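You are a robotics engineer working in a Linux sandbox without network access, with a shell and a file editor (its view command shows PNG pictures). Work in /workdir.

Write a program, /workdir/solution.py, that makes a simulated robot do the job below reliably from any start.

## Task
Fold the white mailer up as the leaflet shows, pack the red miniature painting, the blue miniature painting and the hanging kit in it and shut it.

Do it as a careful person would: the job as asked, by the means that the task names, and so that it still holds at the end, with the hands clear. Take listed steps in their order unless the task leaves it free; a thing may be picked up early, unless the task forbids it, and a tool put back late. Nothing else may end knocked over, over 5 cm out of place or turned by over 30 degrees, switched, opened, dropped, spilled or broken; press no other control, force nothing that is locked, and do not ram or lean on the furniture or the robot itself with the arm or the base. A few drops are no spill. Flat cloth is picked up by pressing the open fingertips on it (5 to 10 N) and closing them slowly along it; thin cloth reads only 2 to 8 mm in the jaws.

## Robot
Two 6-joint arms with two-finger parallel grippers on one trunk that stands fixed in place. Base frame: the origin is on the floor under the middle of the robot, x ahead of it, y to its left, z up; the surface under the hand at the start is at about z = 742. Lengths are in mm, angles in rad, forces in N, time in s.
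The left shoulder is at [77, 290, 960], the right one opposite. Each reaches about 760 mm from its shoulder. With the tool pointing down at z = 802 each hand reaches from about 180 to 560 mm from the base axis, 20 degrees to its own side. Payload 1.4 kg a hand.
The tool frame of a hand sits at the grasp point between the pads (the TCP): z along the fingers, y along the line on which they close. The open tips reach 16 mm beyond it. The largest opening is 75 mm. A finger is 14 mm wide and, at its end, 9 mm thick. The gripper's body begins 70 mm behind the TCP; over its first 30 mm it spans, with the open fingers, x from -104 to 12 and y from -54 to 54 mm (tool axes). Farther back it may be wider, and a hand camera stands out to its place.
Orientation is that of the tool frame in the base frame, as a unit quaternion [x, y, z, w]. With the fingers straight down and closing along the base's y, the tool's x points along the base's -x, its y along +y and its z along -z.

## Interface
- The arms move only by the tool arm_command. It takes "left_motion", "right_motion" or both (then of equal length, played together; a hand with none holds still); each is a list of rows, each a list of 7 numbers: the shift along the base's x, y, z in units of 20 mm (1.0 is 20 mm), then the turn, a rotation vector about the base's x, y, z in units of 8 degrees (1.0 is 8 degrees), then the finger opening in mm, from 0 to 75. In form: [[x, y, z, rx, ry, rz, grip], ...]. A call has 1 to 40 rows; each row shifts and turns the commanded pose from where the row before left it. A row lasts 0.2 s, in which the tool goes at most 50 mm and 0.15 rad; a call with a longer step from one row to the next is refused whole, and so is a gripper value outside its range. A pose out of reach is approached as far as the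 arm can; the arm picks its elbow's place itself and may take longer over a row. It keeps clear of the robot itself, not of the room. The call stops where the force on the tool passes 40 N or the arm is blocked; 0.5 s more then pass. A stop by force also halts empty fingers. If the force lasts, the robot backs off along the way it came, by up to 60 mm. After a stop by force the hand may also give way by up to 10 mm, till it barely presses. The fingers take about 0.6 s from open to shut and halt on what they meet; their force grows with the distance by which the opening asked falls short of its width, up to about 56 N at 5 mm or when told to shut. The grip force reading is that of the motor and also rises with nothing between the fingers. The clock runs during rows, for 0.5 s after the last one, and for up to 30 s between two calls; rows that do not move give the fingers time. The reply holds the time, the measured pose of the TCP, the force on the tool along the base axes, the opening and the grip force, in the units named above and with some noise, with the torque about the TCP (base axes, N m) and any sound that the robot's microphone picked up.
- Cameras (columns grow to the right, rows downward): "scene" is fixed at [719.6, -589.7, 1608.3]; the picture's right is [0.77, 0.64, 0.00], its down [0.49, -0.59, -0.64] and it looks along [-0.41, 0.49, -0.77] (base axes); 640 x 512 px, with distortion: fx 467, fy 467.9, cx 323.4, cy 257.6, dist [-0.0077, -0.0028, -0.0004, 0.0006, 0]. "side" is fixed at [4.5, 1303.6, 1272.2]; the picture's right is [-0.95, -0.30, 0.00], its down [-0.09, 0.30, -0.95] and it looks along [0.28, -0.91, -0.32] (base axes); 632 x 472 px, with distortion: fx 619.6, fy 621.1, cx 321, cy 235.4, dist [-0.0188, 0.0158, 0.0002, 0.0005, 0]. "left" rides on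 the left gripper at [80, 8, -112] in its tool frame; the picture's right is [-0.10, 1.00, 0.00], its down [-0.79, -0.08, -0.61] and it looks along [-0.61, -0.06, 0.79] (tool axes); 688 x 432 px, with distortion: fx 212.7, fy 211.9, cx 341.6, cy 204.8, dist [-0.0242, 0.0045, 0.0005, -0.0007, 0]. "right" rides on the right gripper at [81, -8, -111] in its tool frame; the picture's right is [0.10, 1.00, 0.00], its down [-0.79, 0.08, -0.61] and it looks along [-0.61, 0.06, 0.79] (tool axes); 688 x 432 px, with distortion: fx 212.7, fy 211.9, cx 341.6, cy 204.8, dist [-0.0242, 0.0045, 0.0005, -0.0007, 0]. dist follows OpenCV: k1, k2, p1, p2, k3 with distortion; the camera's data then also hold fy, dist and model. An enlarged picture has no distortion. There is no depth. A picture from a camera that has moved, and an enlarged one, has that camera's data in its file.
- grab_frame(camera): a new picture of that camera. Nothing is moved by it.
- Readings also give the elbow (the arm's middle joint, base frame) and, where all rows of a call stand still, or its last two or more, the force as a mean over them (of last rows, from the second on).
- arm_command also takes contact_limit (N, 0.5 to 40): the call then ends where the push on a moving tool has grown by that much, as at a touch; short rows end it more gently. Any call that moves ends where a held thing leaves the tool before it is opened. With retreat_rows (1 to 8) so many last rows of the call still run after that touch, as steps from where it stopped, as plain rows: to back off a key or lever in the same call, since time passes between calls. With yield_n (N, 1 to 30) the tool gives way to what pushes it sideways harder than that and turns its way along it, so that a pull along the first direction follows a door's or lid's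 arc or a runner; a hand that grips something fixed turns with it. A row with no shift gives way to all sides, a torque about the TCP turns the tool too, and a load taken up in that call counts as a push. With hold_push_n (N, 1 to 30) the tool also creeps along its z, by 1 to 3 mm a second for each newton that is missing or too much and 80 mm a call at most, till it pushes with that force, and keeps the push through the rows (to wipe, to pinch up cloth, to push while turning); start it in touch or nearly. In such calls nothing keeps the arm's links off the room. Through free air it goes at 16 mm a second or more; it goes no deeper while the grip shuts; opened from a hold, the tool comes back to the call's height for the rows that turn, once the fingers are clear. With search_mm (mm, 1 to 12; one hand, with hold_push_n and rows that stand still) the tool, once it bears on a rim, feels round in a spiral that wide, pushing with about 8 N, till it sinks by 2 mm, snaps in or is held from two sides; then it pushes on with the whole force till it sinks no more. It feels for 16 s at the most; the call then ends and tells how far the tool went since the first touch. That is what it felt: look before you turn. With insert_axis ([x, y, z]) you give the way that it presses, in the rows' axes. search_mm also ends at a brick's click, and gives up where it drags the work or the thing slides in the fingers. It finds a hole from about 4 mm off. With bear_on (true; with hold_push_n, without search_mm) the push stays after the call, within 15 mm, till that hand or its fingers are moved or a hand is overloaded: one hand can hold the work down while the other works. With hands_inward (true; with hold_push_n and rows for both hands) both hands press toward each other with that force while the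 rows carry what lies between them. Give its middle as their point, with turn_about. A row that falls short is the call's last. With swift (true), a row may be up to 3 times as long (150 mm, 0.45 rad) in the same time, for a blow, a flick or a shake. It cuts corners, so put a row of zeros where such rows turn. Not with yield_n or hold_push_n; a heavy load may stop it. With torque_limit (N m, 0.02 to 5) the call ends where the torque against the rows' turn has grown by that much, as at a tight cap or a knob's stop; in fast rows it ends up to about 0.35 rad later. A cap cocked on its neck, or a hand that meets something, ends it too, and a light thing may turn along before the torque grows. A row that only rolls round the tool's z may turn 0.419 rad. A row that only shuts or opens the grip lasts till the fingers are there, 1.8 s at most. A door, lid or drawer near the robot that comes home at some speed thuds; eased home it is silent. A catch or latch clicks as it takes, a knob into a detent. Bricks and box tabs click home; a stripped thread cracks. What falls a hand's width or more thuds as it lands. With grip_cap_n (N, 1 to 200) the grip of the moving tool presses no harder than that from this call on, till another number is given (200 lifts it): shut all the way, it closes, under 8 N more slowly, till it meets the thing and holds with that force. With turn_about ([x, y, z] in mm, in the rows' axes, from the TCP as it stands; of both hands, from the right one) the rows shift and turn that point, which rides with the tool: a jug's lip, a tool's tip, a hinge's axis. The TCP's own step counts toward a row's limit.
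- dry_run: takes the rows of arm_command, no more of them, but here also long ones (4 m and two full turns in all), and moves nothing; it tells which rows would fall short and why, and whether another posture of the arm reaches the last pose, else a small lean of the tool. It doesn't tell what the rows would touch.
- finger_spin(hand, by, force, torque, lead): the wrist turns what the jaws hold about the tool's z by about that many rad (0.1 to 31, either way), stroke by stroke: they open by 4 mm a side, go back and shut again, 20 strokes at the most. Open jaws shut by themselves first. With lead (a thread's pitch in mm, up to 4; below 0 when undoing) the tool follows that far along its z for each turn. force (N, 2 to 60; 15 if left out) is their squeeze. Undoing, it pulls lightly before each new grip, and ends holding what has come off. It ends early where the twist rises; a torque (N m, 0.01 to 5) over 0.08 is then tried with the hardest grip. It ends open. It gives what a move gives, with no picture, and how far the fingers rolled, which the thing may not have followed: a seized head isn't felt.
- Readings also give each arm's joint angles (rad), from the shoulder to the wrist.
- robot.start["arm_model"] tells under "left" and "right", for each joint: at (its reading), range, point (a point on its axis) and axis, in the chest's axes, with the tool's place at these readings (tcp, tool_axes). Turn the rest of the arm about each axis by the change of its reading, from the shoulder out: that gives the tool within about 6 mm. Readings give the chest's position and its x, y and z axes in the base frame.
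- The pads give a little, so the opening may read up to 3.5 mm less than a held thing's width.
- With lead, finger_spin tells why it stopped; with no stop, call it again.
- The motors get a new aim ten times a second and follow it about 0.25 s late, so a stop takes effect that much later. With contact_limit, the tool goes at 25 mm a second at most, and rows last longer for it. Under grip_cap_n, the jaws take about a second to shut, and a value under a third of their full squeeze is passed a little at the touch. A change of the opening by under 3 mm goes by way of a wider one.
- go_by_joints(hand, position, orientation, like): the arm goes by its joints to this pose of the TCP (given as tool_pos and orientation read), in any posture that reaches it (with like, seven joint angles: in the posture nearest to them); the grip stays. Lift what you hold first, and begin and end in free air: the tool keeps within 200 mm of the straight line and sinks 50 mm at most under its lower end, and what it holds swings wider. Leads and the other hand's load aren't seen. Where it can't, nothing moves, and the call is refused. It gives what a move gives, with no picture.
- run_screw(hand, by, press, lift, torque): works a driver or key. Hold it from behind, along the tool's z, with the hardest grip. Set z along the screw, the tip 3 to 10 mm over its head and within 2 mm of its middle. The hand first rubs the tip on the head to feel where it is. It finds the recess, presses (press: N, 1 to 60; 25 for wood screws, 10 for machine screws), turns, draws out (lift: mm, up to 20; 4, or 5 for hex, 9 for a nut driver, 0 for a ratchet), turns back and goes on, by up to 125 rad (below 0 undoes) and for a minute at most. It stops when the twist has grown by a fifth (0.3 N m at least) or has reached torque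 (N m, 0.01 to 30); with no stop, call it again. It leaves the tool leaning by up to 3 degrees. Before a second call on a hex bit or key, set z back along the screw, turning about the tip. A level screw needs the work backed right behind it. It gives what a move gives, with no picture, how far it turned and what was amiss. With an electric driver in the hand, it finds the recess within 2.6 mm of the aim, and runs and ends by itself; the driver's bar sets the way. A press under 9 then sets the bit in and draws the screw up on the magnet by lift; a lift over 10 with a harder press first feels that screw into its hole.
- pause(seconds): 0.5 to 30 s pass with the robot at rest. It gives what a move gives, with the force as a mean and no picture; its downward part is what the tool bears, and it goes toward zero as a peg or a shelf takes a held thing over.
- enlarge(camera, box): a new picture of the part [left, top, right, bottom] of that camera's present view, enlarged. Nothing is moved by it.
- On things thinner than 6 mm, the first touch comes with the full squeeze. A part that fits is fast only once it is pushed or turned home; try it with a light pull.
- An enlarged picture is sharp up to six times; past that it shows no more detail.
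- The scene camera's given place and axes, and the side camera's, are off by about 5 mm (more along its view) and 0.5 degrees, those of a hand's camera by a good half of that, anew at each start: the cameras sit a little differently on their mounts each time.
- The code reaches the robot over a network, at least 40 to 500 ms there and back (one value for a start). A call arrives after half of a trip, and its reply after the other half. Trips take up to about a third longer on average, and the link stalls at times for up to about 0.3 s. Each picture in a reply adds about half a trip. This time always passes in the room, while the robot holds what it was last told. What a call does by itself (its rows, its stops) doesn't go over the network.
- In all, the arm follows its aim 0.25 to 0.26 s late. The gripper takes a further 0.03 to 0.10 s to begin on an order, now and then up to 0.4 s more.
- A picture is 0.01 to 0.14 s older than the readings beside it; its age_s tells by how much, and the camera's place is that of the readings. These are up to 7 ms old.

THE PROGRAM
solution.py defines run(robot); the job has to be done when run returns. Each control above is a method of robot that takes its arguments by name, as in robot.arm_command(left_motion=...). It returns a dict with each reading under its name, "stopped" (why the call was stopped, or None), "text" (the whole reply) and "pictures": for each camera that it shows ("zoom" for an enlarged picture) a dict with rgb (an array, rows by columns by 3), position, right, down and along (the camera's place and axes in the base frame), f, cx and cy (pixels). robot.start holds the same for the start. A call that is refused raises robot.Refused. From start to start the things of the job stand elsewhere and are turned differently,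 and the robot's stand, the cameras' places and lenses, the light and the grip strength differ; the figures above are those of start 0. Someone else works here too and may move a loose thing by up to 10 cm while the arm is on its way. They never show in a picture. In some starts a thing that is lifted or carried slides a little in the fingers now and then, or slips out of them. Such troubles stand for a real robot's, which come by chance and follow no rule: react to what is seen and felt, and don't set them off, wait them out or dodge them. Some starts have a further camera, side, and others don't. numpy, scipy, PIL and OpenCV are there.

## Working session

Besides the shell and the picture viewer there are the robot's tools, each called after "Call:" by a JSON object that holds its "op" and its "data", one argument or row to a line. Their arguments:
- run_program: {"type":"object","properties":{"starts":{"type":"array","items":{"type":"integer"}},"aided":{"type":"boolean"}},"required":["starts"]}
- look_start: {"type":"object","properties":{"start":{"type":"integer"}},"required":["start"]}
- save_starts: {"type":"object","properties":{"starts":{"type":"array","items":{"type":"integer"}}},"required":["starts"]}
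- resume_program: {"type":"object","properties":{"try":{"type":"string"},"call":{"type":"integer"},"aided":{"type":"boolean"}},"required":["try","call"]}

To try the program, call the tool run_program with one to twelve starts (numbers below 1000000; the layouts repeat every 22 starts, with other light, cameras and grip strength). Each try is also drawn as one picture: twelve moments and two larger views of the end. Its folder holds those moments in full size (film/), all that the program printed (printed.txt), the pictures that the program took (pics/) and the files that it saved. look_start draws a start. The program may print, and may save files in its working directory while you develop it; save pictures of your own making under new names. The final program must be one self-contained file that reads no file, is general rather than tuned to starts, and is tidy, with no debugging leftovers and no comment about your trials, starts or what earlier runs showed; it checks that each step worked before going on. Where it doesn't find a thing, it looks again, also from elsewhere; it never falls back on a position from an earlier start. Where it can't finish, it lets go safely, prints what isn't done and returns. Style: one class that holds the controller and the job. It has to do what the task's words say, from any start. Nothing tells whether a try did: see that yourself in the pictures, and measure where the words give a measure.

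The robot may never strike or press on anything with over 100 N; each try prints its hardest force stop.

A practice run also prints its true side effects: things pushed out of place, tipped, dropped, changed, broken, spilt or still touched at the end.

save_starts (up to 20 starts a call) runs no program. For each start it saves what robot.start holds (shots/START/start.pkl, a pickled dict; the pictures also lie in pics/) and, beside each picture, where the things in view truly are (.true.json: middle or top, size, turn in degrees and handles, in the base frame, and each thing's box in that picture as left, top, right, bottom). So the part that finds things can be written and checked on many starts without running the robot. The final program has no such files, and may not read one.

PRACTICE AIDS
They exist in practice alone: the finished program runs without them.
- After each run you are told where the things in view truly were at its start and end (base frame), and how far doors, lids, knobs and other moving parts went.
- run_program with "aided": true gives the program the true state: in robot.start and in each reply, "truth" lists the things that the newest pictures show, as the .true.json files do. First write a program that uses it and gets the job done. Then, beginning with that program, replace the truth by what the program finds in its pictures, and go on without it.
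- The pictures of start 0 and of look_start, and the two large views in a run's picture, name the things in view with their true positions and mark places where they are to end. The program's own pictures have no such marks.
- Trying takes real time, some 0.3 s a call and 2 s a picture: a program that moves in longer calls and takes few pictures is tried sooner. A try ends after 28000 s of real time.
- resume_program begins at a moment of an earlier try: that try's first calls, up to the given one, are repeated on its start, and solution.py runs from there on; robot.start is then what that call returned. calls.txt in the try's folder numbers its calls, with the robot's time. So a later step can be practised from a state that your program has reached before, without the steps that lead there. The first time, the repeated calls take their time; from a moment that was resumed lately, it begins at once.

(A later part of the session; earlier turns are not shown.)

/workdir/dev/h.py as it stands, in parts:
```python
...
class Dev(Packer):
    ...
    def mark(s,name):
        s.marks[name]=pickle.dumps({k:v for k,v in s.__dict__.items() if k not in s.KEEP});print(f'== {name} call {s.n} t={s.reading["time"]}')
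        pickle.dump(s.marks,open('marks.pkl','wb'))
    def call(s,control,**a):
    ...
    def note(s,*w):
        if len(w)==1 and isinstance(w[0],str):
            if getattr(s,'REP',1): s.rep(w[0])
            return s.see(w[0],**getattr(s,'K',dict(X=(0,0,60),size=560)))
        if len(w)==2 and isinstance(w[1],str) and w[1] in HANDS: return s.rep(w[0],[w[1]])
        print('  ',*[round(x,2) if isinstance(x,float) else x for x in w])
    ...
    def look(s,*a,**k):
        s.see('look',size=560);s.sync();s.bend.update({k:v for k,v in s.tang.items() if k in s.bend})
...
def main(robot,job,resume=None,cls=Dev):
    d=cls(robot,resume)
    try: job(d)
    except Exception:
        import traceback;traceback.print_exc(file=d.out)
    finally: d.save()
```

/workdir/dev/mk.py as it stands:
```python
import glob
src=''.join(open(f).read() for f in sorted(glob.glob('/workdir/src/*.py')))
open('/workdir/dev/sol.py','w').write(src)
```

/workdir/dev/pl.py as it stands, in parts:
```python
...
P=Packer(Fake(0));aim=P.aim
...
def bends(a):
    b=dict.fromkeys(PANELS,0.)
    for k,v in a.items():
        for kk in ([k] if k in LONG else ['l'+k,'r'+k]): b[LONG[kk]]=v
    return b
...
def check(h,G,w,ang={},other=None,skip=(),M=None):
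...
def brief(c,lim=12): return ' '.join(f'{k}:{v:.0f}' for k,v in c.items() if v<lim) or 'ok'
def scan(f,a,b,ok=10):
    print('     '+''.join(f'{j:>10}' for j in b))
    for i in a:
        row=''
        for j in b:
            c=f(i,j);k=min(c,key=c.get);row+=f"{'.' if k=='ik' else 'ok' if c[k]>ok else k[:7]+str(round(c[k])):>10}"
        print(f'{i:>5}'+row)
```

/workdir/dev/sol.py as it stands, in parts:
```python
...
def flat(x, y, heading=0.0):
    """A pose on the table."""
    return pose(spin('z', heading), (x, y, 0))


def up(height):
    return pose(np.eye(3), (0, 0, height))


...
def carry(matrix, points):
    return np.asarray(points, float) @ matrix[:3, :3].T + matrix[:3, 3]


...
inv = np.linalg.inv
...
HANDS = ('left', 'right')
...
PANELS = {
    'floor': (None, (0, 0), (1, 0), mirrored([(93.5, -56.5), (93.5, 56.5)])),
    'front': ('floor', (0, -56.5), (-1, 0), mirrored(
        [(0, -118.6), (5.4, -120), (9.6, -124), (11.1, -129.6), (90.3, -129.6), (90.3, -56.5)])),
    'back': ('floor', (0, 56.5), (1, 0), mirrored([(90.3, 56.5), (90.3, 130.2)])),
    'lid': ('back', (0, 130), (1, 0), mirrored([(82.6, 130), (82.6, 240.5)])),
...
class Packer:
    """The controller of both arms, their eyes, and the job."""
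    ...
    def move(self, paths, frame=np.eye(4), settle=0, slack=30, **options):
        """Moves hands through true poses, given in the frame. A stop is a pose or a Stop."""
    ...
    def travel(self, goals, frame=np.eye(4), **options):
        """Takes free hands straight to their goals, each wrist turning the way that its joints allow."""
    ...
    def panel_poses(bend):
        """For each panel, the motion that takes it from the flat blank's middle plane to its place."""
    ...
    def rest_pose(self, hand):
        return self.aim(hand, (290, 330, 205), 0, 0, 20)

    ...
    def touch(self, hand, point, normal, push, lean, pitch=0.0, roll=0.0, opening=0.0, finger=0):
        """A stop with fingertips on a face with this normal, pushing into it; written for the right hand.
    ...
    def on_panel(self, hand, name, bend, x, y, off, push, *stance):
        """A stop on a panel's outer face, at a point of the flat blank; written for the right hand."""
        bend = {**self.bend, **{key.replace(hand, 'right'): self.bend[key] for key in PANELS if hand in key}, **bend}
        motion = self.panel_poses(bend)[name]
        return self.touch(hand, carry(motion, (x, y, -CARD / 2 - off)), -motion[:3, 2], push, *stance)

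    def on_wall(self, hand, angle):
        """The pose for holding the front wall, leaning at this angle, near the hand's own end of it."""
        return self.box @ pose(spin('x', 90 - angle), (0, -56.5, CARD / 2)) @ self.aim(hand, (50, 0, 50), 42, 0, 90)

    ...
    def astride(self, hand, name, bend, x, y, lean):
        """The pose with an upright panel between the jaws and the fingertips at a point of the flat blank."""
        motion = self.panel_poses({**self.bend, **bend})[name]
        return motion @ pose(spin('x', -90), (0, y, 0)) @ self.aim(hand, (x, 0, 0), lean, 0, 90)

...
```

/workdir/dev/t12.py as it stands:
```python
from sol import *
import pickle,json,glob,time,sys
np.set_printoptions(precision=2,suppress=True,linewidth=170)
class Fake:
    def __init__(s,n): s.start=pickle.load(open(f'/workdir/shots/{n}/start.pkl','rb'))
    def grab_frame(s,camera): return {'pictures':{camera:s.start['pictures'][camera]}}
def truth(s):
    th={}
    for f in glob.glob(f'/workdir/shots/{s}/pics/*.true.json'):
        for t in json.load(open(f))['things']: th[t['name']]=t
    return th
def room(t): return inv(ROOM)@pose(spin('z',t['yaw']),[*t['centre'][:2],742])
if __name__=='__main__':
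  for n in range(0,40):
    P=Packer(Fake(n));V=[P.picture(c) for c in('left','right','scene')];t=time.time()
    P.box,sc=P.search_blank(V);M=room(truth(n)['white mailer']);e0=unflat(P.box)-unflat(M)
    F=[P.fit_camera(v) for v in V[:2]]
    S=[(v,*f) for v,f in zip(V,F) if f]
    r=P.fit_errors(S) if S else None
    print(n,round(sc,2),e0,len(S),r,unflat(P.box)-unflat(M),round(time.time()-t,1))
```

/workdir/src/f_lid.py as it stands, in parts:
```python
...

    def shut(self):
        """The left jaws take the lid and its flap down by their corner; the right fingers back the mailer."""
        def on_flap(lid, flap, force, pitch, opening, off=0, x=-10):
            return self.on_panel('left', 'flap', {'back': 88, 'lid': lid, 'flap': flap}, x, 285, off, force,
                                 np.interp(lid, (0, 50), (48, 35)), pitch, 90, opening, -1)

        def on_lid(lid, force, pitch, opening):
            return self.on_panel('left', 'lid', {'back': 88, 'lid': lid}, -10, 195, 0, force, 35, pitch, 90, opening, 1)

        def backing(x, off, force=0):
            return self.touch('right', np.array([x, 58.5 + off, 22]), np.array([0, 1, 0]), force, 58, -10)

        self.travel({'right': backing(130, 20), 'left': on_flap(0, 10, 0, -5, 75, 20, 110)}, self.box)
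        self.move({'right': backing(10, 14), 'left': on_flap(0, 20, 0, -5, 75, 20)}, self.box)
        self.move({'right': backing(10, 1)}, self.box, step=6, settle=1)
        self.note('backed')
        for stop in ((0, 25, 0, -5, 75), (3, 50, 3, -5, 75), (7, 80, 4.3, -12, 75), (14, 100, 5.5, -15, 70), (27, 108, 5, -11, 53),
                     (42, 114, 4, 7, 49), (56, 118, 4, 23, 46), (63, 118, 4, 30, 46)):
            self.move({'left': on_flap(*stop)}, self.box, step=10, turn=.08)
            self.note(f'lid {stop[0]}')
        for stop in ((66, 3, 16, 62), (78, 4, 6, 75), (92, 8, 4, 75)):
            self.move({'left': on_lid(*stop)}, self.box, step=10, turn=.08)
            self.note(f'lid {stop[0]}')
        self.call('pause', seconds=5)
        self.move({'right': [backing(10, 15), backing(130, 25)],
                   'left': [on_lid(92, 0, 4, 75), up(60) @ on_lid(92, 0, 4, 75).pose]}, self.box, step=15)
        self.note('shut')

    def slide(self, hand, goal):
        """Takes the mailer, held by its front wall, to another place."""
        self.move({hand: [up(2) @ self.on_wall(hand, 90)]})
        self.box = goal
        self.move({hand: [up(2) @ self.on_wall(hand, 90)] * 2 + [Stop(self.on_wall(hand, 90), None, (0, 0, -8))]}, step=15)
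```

View /tmp/v.png

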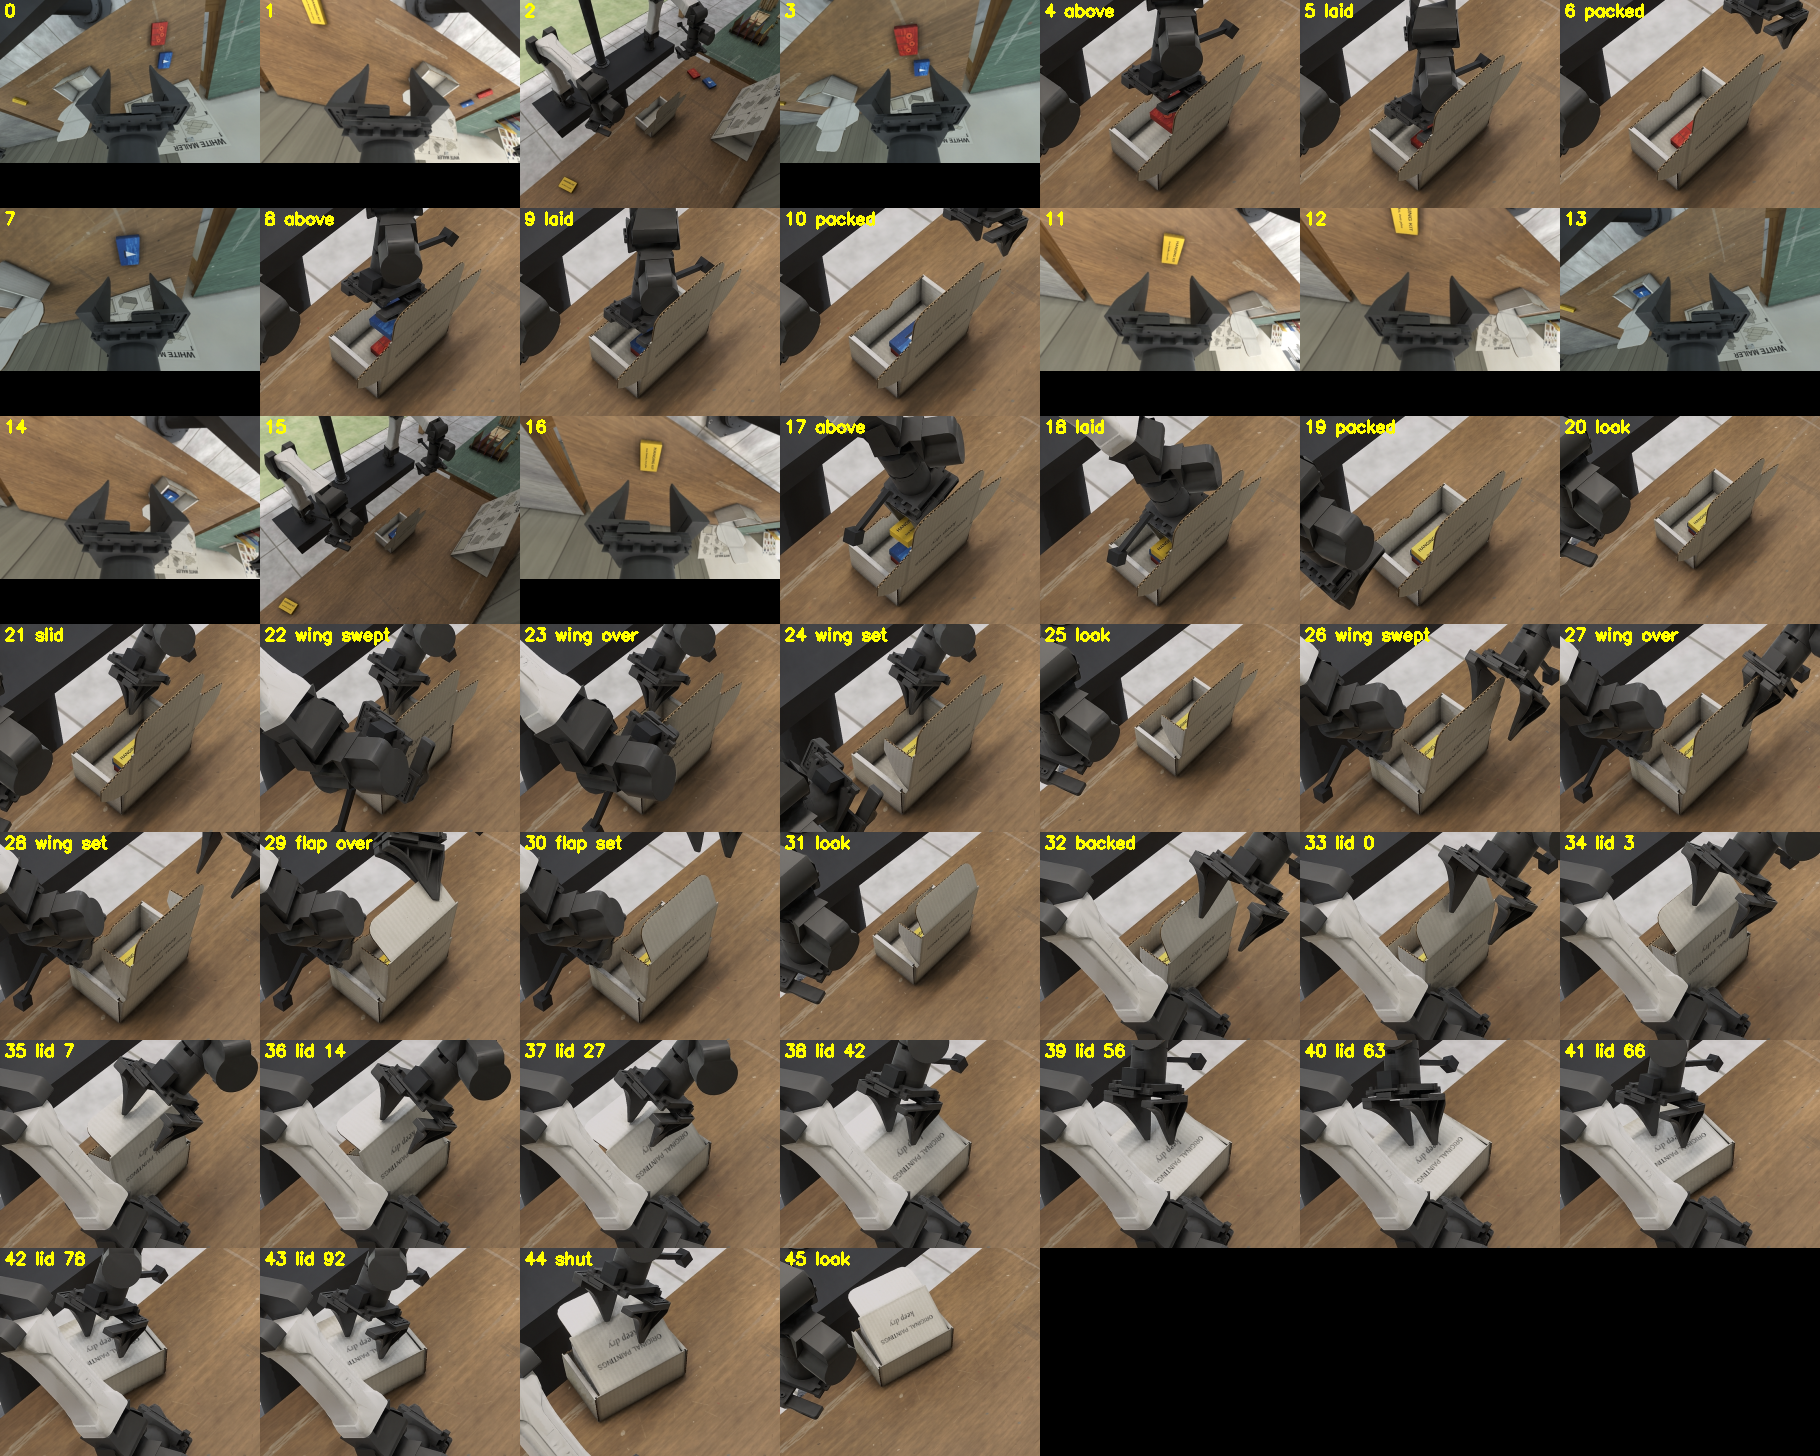

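```bash
cd /workdir; grep -A1 -E "\] (lid|backed)" runs/076_start16/log.txt | grep -v '^--' | sed -E 's/ r:\[.*//; s/ (ro|rt|ri|rfe|rbe|lo|lt|li|lfe|lbe|rw|lw|F)=[0-9]+\??//g' | tr -s ' ' > /tmp/x.txt; python3 - <<'E'
import re,sys
sys.path.insert(0,'/workdir/dev')
from h import *
L=open('/tmp/x.txt').read().split('\n')
for a,b in zip(L[::2],L[1::2]):
    m=re.search(r'l:\[(.*?)\] l(-?\d+) p(-?\d+) F\[(.*?)\] w([\d.]+)',a);p=np.array(m[1].split(),float);pitch=float(m[3]);w=float(m[5])
    g=lambda k:float((re.search(r' '+k+r'=(-?\d+)',b) or [0,0])[1])
    bend=dict.fromkeys(PANELS,0.);bend.update(back=g('B'),lid=g('L'),flap=g('T'))
    M=Packer.panel_poses(bend)
    d=np.array([0,np.cos(np.radians(pitch)),np.sin(np.radians(pitch))])
    print(a[:14],g('B'),g('L'),g('T'),'near in/out',[ (carry(inv(M['flap']),p-d*(w/2+t))[1:]-(240.5,0)) for t in (0,8.4)],'far',carry(inv(M['lid']),p+d*w/2)[1:]-(240.5,0),m[4],p)
E
```

```text
[858] backed l 84.0 1.0 28.0 near in/out [array([ 47. , -22.4]), array([ 50.9, -15. ])] far [ 52.  -72.6] -0.4 -1.4 -0.6 [ 18.6 113.4 233.3]
[860] lid 0 l: 84.0 3.0 28.0 near in/out [array([48.3, -6.3]), array([52.4,  1.1])] far [ 44.3 -57.8] 1.6 4.7 2.3 [ 17.7  92.6 228.7]
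[862] lid 3 l: 88.0 9.0 40.0 near in/out [array([40.9, -8.3]), array([47.6, -3.3])] far [ 19.8 -53.1] 1.4 5.3 4.3 [ 17.9  58.6 214.6]
[865] lid 7 l: 88.0 14.0 61.0 near in/out [array([37.5, -5.1]), array([45.9, -4.6])] far [ -9.  -37.6] -2.6 -8.9 1.1 [ 20.   38.2 190.4]
[867] lid 14 l 91.0 22.0 62.0 near in/out [array([15.1, -4.7]), array([23.4, -6. ])] far [-31.1 -45. ] -1.5 -1.4 9.2 [ 20.7  31.5 174.1]
[869] lid 27 l 91.0 44.0 47.0 near in/out [array([ 3.8, -4.8]), array([12. , -6.7])] far [-38.7 -30.7] 1.8 3.6 6.6 [ 20.   -0.4 152.5]
[871] lid 42 l 91.0 62.0 34.0 near in/out [array([-13.8,  -2.4]), array([-5.4, -2.3])] far [-50.5 -38. ] 4.2 2. 2.8 [ 14.   -5.4 132.6]
[873] lid 56 l 91.0 75.0 33.0 near in/out [array([-19.9,   2.3]), array([-11.5,   3.2])] far [-54.  -38.1] 3.4 0.8 2.3 [ 12.8 -11.4 115.7]
[875] lid 63 l 91.0 79.0 33.0 near in/out [array([-26.8,   8.2]), array([-18.6,   9.8])] far [-60.1 -39.8]  1.5 -0.7 2.8 [ 10.4  -6.6 109.9]
[878] lid 66 l 91.0 85.0 33.0 near in/out [array([12.5, -9.1]), array([ 20.6, -11.3])] far [-43.5 -20. ] -3.1 -4.1 1.2 [ 13.4 -40.3  92. ]
[880] lid 78 l 91.0 87.0 32.0 near in/out [array([ 31.2, -20.7]), array([ 38.7, -24.4])] far [-37.1  -8.9] 4.6 3.3 2.4 [ 10.  -55.2  83.7]
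[882] lid 92 l 91.0 87.0 24.0 near in/out [array([ 37.1, -14.6]), array([ 45. , -17.5])] far [-34.8  -3.5] -1.8 0.6 13.5 [ 10.9 -57.7  79.7]
```

```bash
cd /workdir; python3 - <<'E'
p='src/f_lid.py';s=open(p).read()
a=s.index('    def shut');b=s.index('    def slide')
s=s[:a]+'''    def shut(self):
        """The left jaws take the lid and its flap down by their corner; the right fingers back the mailer."""
        def on_flap(lid, flap, along, force, lean, pitch, opening, off=0, x=-10):
            return self.on_panel('left', 'flap', {'back': 90, 'lid': lid, 'flap': flap}, x, 240.5 + along, off, force,
                                 lean, pitch, 90, opening, -1)

        def on_lid(lid, force, pitch, opening):
            return self.on_panel('left', 'lid', {'back': 90, 'lid': lid}, -10, 195, 0, force, 35, pitch, 90, opening, 1)

        def backing(x, off):
            return self.touch('right', np.array([x, 58 + off, 22]), np.array([0, 1, 0]), 0, 58, -10)

        self.travel({'right': backing(130, 20), 'left': on_flap(-5, 10, 56, 0, 48, -3, 75, 20, 110)}, self.box)
        self.move({'right': backing(10, 14), 'left': on_flap(-5, 20, 56, 0, 48, -3, 75, 20)}, self.box)
        self.move({'right': backing(10, 2)}, self.box, step=6, settle=1)
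        self.note('backed')
        for stop in ((-4, 28, 58, 0, 48, -3, 75), (7, 45, 61, 2.2, 48, -3, 75), (12, 65, 62, 3, 48, -5, 75), (12, 85, 60, 3.7, 46, -8, 75),
                     (10, 105, 58, 4.5, 44, -12, 75), (12, 118, 55, 5, 42, -15, 64), (27, 120, 50, 4, 40, -4, 50),
                     (42, 120, 45, 4, 37, 14, 46), (55, 120, 40, 4, 35, 26, 43), (63, 120, 38, 4, 35, 33, 43)):
            self.move({'left': on_flap(*stop)}, self.box, step=10, turn=.08)
            self.note(f'lid {stop[0]}')
        for stop in ((68, 3, 20, 55), (78, 4, 8, 75), (91, 8, 4, 75)):
            self.move({'left': on_lid(*stop)}, self.box, step=10, turn=.08)
            self.note(f'lid {stop[0]}')
        self.call('pause', seconds=5)
        self.move({'right': [backing(10, 15), backing(130, 25)],
                   'left': [on_lid(91, 0, 4, 75), up(60) @ on_lid(91, 0, 4, 75).pose]}, self.box, step=15)
        self.note('shut')

'''+s[b:]
open(p,'w').write(s)
E
cat > solution.py <<'E'
import sys; sys.path.insert(0,'/workdir/dev')
from h import *
def run(robot): main(robot,job,('076_start16','creased'))
def job(d):
    d.shut()
    d.travel({hand: (d.rest_pose(hand), 75) for hand in HANDS})
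    d.look();d.mark('shut')
E
cat > dev/lidlog.py <<'E'
import re,sys,glob
sys.path.insert(0,'/workdir/dev')
from h import *
L=open(sorted(glob.glob('/workdir/runs/*/log.txt'))[-1]).read().split('\n')
for a,b in zip(L,L[1:]):
    if '!!' in a or 'Error' in a: print(a)
    m=re.search(r'l:\[(.*?)\] l(-?\d+) p(-?\d+) F\[(.*?)\] w([\d.]+)',a)
    if not m: continue
    p=np.array(m[1].split(),float);pitch=float(m[3]);w=float(m[5]);lean=float(m[2])
    g=lambda k:float((re.search(r' '+k+r'=(-?\d+)',b) or [0,0])[1])
    bend=dict.fromkeys(PANELS,0.);bend.update(back=g('B'),lid=g('L'),flap=g('T'))
    M=Packer.panel_poses(bend);dm=np.array(re.search(r'dM \[(.*?)\]',b)[1].split(),float);p=carry(inv(flat(*dm)),p)
    d=np.array([0,np.cos(np.radians(pitch)),np.sin(np.radians(pitch))*np.cos(np.radians(lean))])
    print(a[:14],'BLT',g('B'),g('L'),g('T'),'w',g('rw'),g('lw'),'near',carry(inv(M['flap']),p-d*(w/2+4))[1:]-(240.5,0),'far',carry(inv(M['lid']),p+d*(w/2+4))[1:]-(240.5,0),'F',m[4],dm)
E
cd dev; python3 mk.py; python3 dry.py 2>&1| tail -5; cat > t27.py <<'E'
from pl import *
base=dict(F=90,B=90,o=90,t=90,i=90,fe=90,be=90,w=96)
P.bend=bends(base);P.box=flat(0,350)
for lid,flap,al,f,lean,pitch,w in ((10, 105, 58, 4.5, 44, -12, 75), (12, 118, 55, 5, 42, -15, 64), (27, 120, 50, 4, 40, -4, 50),(42, 120, 45, 4, 37, 14, 46), (55, 120, 40, 4, 35, 26, 43), (63, 120, 38, 4, 35, 33, 43)):
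      s=P.on_panel('left','flap',{'lid':lid,'flap':flap},-10,240.5+al,0,0,lean,pitch,90,w,-1)
      print(lid,flap,brief(check('left',s.pose,w,{**base,'L':lid,'T':flap},M=P.box),30))
E
python3 t27.py
```

```text
  DRY ['job:5', 'shut:1160'] {'arms': (-1, '3/3')}
  DRY ['job:5', 'shut:1160'] {'arms': (-12, '2/2')}
  DRY ['job:5', 'shut:1160'] {'arms': (-6, '1/3')}
dry ok, seconds 35
10 105 L/fin:13 T/fin:-0
12 118 L/fin:7 T/fin:0
27 120 L/fin:-1 T/fin:0
42 120 L/fin:-1 T/fin:-0
55 120 F/fin:20 L/fin:-1 T/fin:-0
63 120 F/fin:9 L/fin:-1 T/fin:-0
```

```bash
cd /workdir; sed -i 's/off=0, x=-10)/off=0, x=5)/; s/lid}, -10, 195/lid}, 5, 195/' src/f_lid.py; cd dev; python3 mk.py; python3 dry.py 2>&1| tail -5
```

```text
  DRY ['job:5', 'shut:1160'] {'arms': (0, '2/2')}
dry ok, seconds 34
```

Call:
{"op": "resume_program", "data": {
  "try": "076_start16",
  "call": 438,
  "aided": true
}}

```text
start 16: the program ran to its end; ended at 899 s after 36 calls; force stops 0; side effects: none; picture: runs/077_start16/film.png
truly, at the start (base frame, mm): white mailer middle [402.0, -49.0, 743.0], turned -135.0 degrees; red miniature painting middle [449.0, 318.0, 750.0], turned -33.0 degrees; white mailer inside top [405.0, -52.0, 745.0], turned -135.0 degrees; blue miniature painting middle [315.0, 251.0, 750.0], turned 2.0 degrees; hanging kit middle [384.0, -348.0, 750.0], turned 81.0 degrees; white mailer right outer wall middle [310.0, -140.0, 743.0], turned to -0.0 degrees (shut 90.0, open 0.0); white mailer right wall top middle [281.0, -168.0, 743.0], turned to 0.0 degrees (shut 90.0, open 0.0); white mailer right front ear middle [256.0, -64.0, 743.0], turned to -0.0 degrees (shut 90.0, open 0.0); white mailer right inner wall middle [253.0, -195.0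, 743.0], turned to 0.0 degrees (shut 90.0, open 0.0); white mailer right back ear middle [384.0, -195.0, 743.0], turned to 0.0 degrees (shut 90.0, open 0.0); white mailer left front ear middle [420.0, 97.0, 743.0], turned to -0.0 degrees (shut 90.0, open 0.0); white mailer front wall middle [337.0, 17.0, 743.0], turned to 0.0 degrees (shut 90.0, open 0.0); white mailer back wall middle [468.0, -115.0, 743.0], turned to -0.0 degrees (shut 90.0, open 0.0); white mailer left wall top middle [523.0, 70.0, 743.0], turned to 0.0 degrees (shut 90.0, open 0.0); white mailer right lid wing middle [453.0, -256.0, 743.0], turned to 0.0 degrees (shut 90.0, open 0.0); white mailer left outer wall middle [495.0, 42.0, 743.0], turned to -0.0 degrees (shut 90.0, open 0.0)
truly, at the end (base frame, mm): white mailer middle [285.0, -12.0, 743.0], turned -100.0 degrees; red miniature painting middle [296.0, -12.0, 753.0], turned -101.0 degrees; white mailer inside top [289.0, -13.0, 745.0], turned -100.0 degrees; blue miniature painting middle [297.0, -12.0, 769.0], turned -101.0 degrees; hanging kit middle [297.0, -18.0, 785.0], turned 80.0 degrees; white mailer right wall top middle [269.0, -101.0, 816.0], turned to 91.4 degrees (shut 90.0, open 0.0); white mailer left wall top middle [301.0, 77.0, 816.0], turned to 91.6 degrees (shut 90.0, open 0.0); white mailer right lid wing middle [266.0, -89.0, 825.0], turned to 95.7 degrees (shut 90.0, open 0.0); white mailer left lid wing middle [295.0, 70.0, 825.0], turned to 89.1 degrees (shut 90.0, open 0.0); white mailer right back ear middle [299.0, -106.0, 778.0], turned to 89.5 degrees (shut 90.0, open 0.0); white mailer right outer wall middle [268.0, -104.0, 780.0], turned to 89.6 degrees (shut 90.0, open 0.0); white mailer left outer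 wall middle [302.0, 80.0, 780.0], turned to 89.6 degrees (shut 90.0, open 0.0); white mailer right inner wall middle [270.0, -97.0, 780.0], turned to 88.1 degrees (shut 90.0, open 0.0); white mailer lid middle [294.0, -14.0, 847.0], turned to 54.9 degrees (shut 90.0, open 0.0); white mailer tuck flap middle [218.0, 0.0, 882.0], turned to 27.6 degrees (shut 90.0, open 0.0); white mailer back wall middle [340.0, -22.0, 780.0], turned to 91.1 degrees (shut 90.0, open 0.0)
truly, parts that move: white mailer right outer wall turns from 90 (shut) to 0 (open) degrees: -0 at the start, -0 to 89.6 on the way, 89.6 at the end; white mailer right wall top turns from 90 (shut) to 0 (open) degrees: 0 at the start, 0 to 91.6 on the way, 91.4 at the end; white mailer right front ear turns from 90 (shut) to 0 (open) degrees: -0 at the start, -0 to -0 on the way, -0 at the end; white mailer right inner wall turns from 90 (shut) to 0 (open) degrees: 0 at the start, 0 to 88.1 on the way, 88.1 at the end; white mailer right back ear turns from 90 (shut) to 0 (open) degrees: 0 at the start, 0 to 89.5 on the way, 89.5 at the end; white mailer left front ear turns from 90 (shut) to 0 (open) degrees: -0 at the start, -0 to -0 on the way, -0 at the end; white mailer front wall turns from 90 (shut) to 0 (open) degrees: 0 at the start, 0 to 90.2 on the way, 90.2 at the end; white mailer back wall turns from 90 (shut) to 0 (open) degrees: -0 at the start, -0 to 91.1 on the way, 91.1 at the end
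```

```bash
cd /workdir; python3 dev/lidlog.py; Q=1 ./v all 6 300
```

```text
[858] backed l BLT 84.0 1.0 28.0 w 96.0 86.0 near [ 57.7 -24. ] far [ 66.5 -77.1] F -1.2 -3.1 -0.8 [ 0. -1. -0.]
[860] lid -4 l BLT 84.0 3.0 28.0 w 96.0 86.0 near [61.1 -4.1] far [ 58.3 -58. ] F 1.5 5.8 1.3 [ 0. -1. -0.]
[863] lid 7 l: BLT 90.0 11.0 38.0 w 96.0 86.0 near [59.1 -4.3] far [ 29.5 -47.6] F 2.1 5.2 3.  [ 0. -1. -0.]
[865] lid 12 l BLT 91.0 17.0 53.0 w 96.0 86.0 near [55.3 -3.6] far [  6.  -35.3] F -0.6 -3.6  0.4 [ 0. -1. -0.]
[867] lid 12 l BLT 91.0 23.0 61.0 w 96.0 86.0 near [42.3 -2.9] far [-17.8 -36.4] F -1.9 -5.   2.4 [ 0. -1. -0.]
[869] lid 10 l BLT 91.0 34.0 54.0 w 96.0 88.0 near [20.3 -2.8] far [-43.3 -43.9] F -2.1 -7.9  3.9 [ 0.  2. -0.]
[871] lid 12 l BLT 91.0 41.0 33.0 w 96.0 88.0 near [-3.  -3.6] far [-57.1 -48.3] F 1.4 3.4 6.4 [ 0.  3. -0.]
[872] lid 27 l BLT 91.0 42.0 31.0 w 96.0 88.0 near [-23.4   6.8] far [-62.  -49.7] F 2.4 5.4 2.5 [ 1.  3. -0.]
[875] lid 42 l BLT 91.0 50.0 31.0 w 96.0 88.0 near [-25.6   8.1] far [-55.1 -49.9] F -1.3  2.   3.8 [ 1.  3. -0.]
[877] lid 55 l BLT 91.0 59.0 31.0 w 96.0 89.0 near [-27.3   8.8] far [-53.3 -47. ] F -1.   1.8  3.6 [ 1.  2. -0.]
[879] lid 63 l BLT 91.0 68.0 31.0 w 96.0 89.0 near [-28.   10.6] far [-55.9 -43.7] F -0.4  0.6  4.  [ 1.  2. -0.]
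[881] lid 68 l BLT 91.0 87.0 31.0 w 96.0 89.0 near [-29.3  12.2] far [-90.  -23.6] F  0.5 -1.1  2.4 [ 13. -46. -10.]
[883] lid 78 l BLT 91.0 87.0 28.0 w 96.0 89.0 near [-29.   12.6] far [-113.3  -13.7] F -1.3 -2.   0.7 [  9. -73. -10.]
[885] lid 91 l BLT 91.0 87.0 26.0 w 96.0 89.0 near [-26.9  12.6] far [-112.    -6.9] F -1.7 -0.2 10.4 [  9. -73. -10.]
[894] shut l:[ BLT 91.0 55.0 28.0 w 96.0 89.0 near [-15.2   0.7] far [-79.5 -56.7] F -0.3 -1.4 -2.1 [  9. -73. -10.]
/workdir/runs/077_start16
```

View /tmp/v.png

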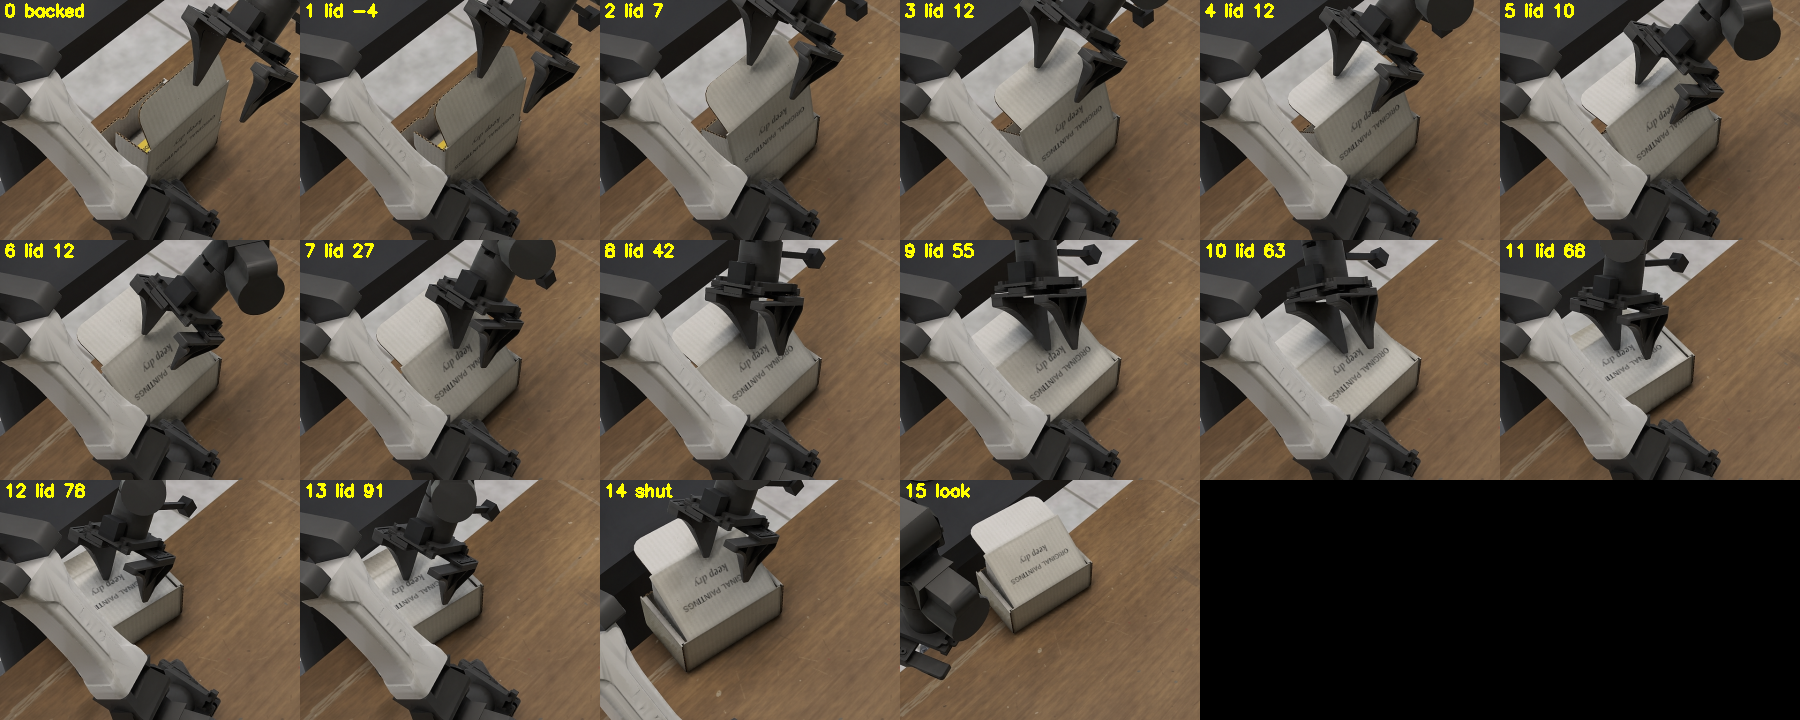

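```bash
cd /workdir/dev; cat > t27.py <<'E'
from pl import *
base=dict(F=90,B=86,o=90,t=90,i=90,fe=90,be=90,w=92)
P.bend=bends(base)
def hold(hand): return (inv(P.box)@P.on_wall(hand,90),3)
for hand,cy in (('left',350),('left',390),('right',350),('right',390)):
  P.box=flat(0,cy);print(hand,'cy',cy)
  scan(lambda lean,a:check(hand,P.astride(hand,'flap',{'flap':a},48,275,lean),3,{**base,'T':a},M=P.box,skip=('T',)),(25,35,45,55,62),(0,40,60,80,95,110,125,140))
P.box=flat(0,370)
for lean in (42,55): print(lean,[brief(check('left',P.astride('left','flap',{'flap':a},48,275,lean),3,{**base,'T':a},hold('right'),M=P.box,skip=('T',)),30) for a in (60,80,95,110,125)])
E
python3 t27.py
```

```text
left cy 350
              0        40        60        80        95       110       125       140
   25        ok        ok        ok        ok         .         .         .         .
   35        ok        ok        ok        ok         .         .         .         .
   45        ok        ok        ok        ok         .         .         .         .
   55        ok        ok        ok        ok         .         .         .         .
   62        ok        ok        ok        ok         .         .         .         .
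left cy 390
              0        40        60        80        95       110       125       140
   25         .        ok        ok        ok         .         .         .         .
   35        ok        ok        ok        ok         .         .         .         .
   45        ok        ok        ok        ok         .         .         .         .
   55        ok        ok        ok        ok         .         .         .         .
   62        ok        ok        ok        ok         .         .         .         .
right cy 350
              0        40        60        80        95       110       125       140
   25        ok        ok        ok        ok         .         .         .         .
   35        ok        ok        ok        ok         .         .         .         .
   45        ok        ok        ok        ok         .         .         .         .
   55        ok        ok        ok        ok         .         .         .         .
   62        ok        ok        ok        ok         .         .         .         .
right cy 390
              0        40        60        80        95       110       125       140
   25         .        ok        ok        ok         .         .         .         .
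   35        ok        ok        ok        ok         .         .         .         .
   45        ok        ok        ok        ok         .         .         .         .
   55        ok        ok        ok        ok         .         .         .         .
   62        ok        ok        ok        ok         .         .         .         .
42 ['L/fin:29', 'L/fin:29 lw/fin:20', 'ik:-1', 'ik:-1', 'ik:-1']
55 ['L/fin:28', 'L/fin:28 lw/fin:16', 'ik:-1', 'ik:-1', 'ik:-1']
```

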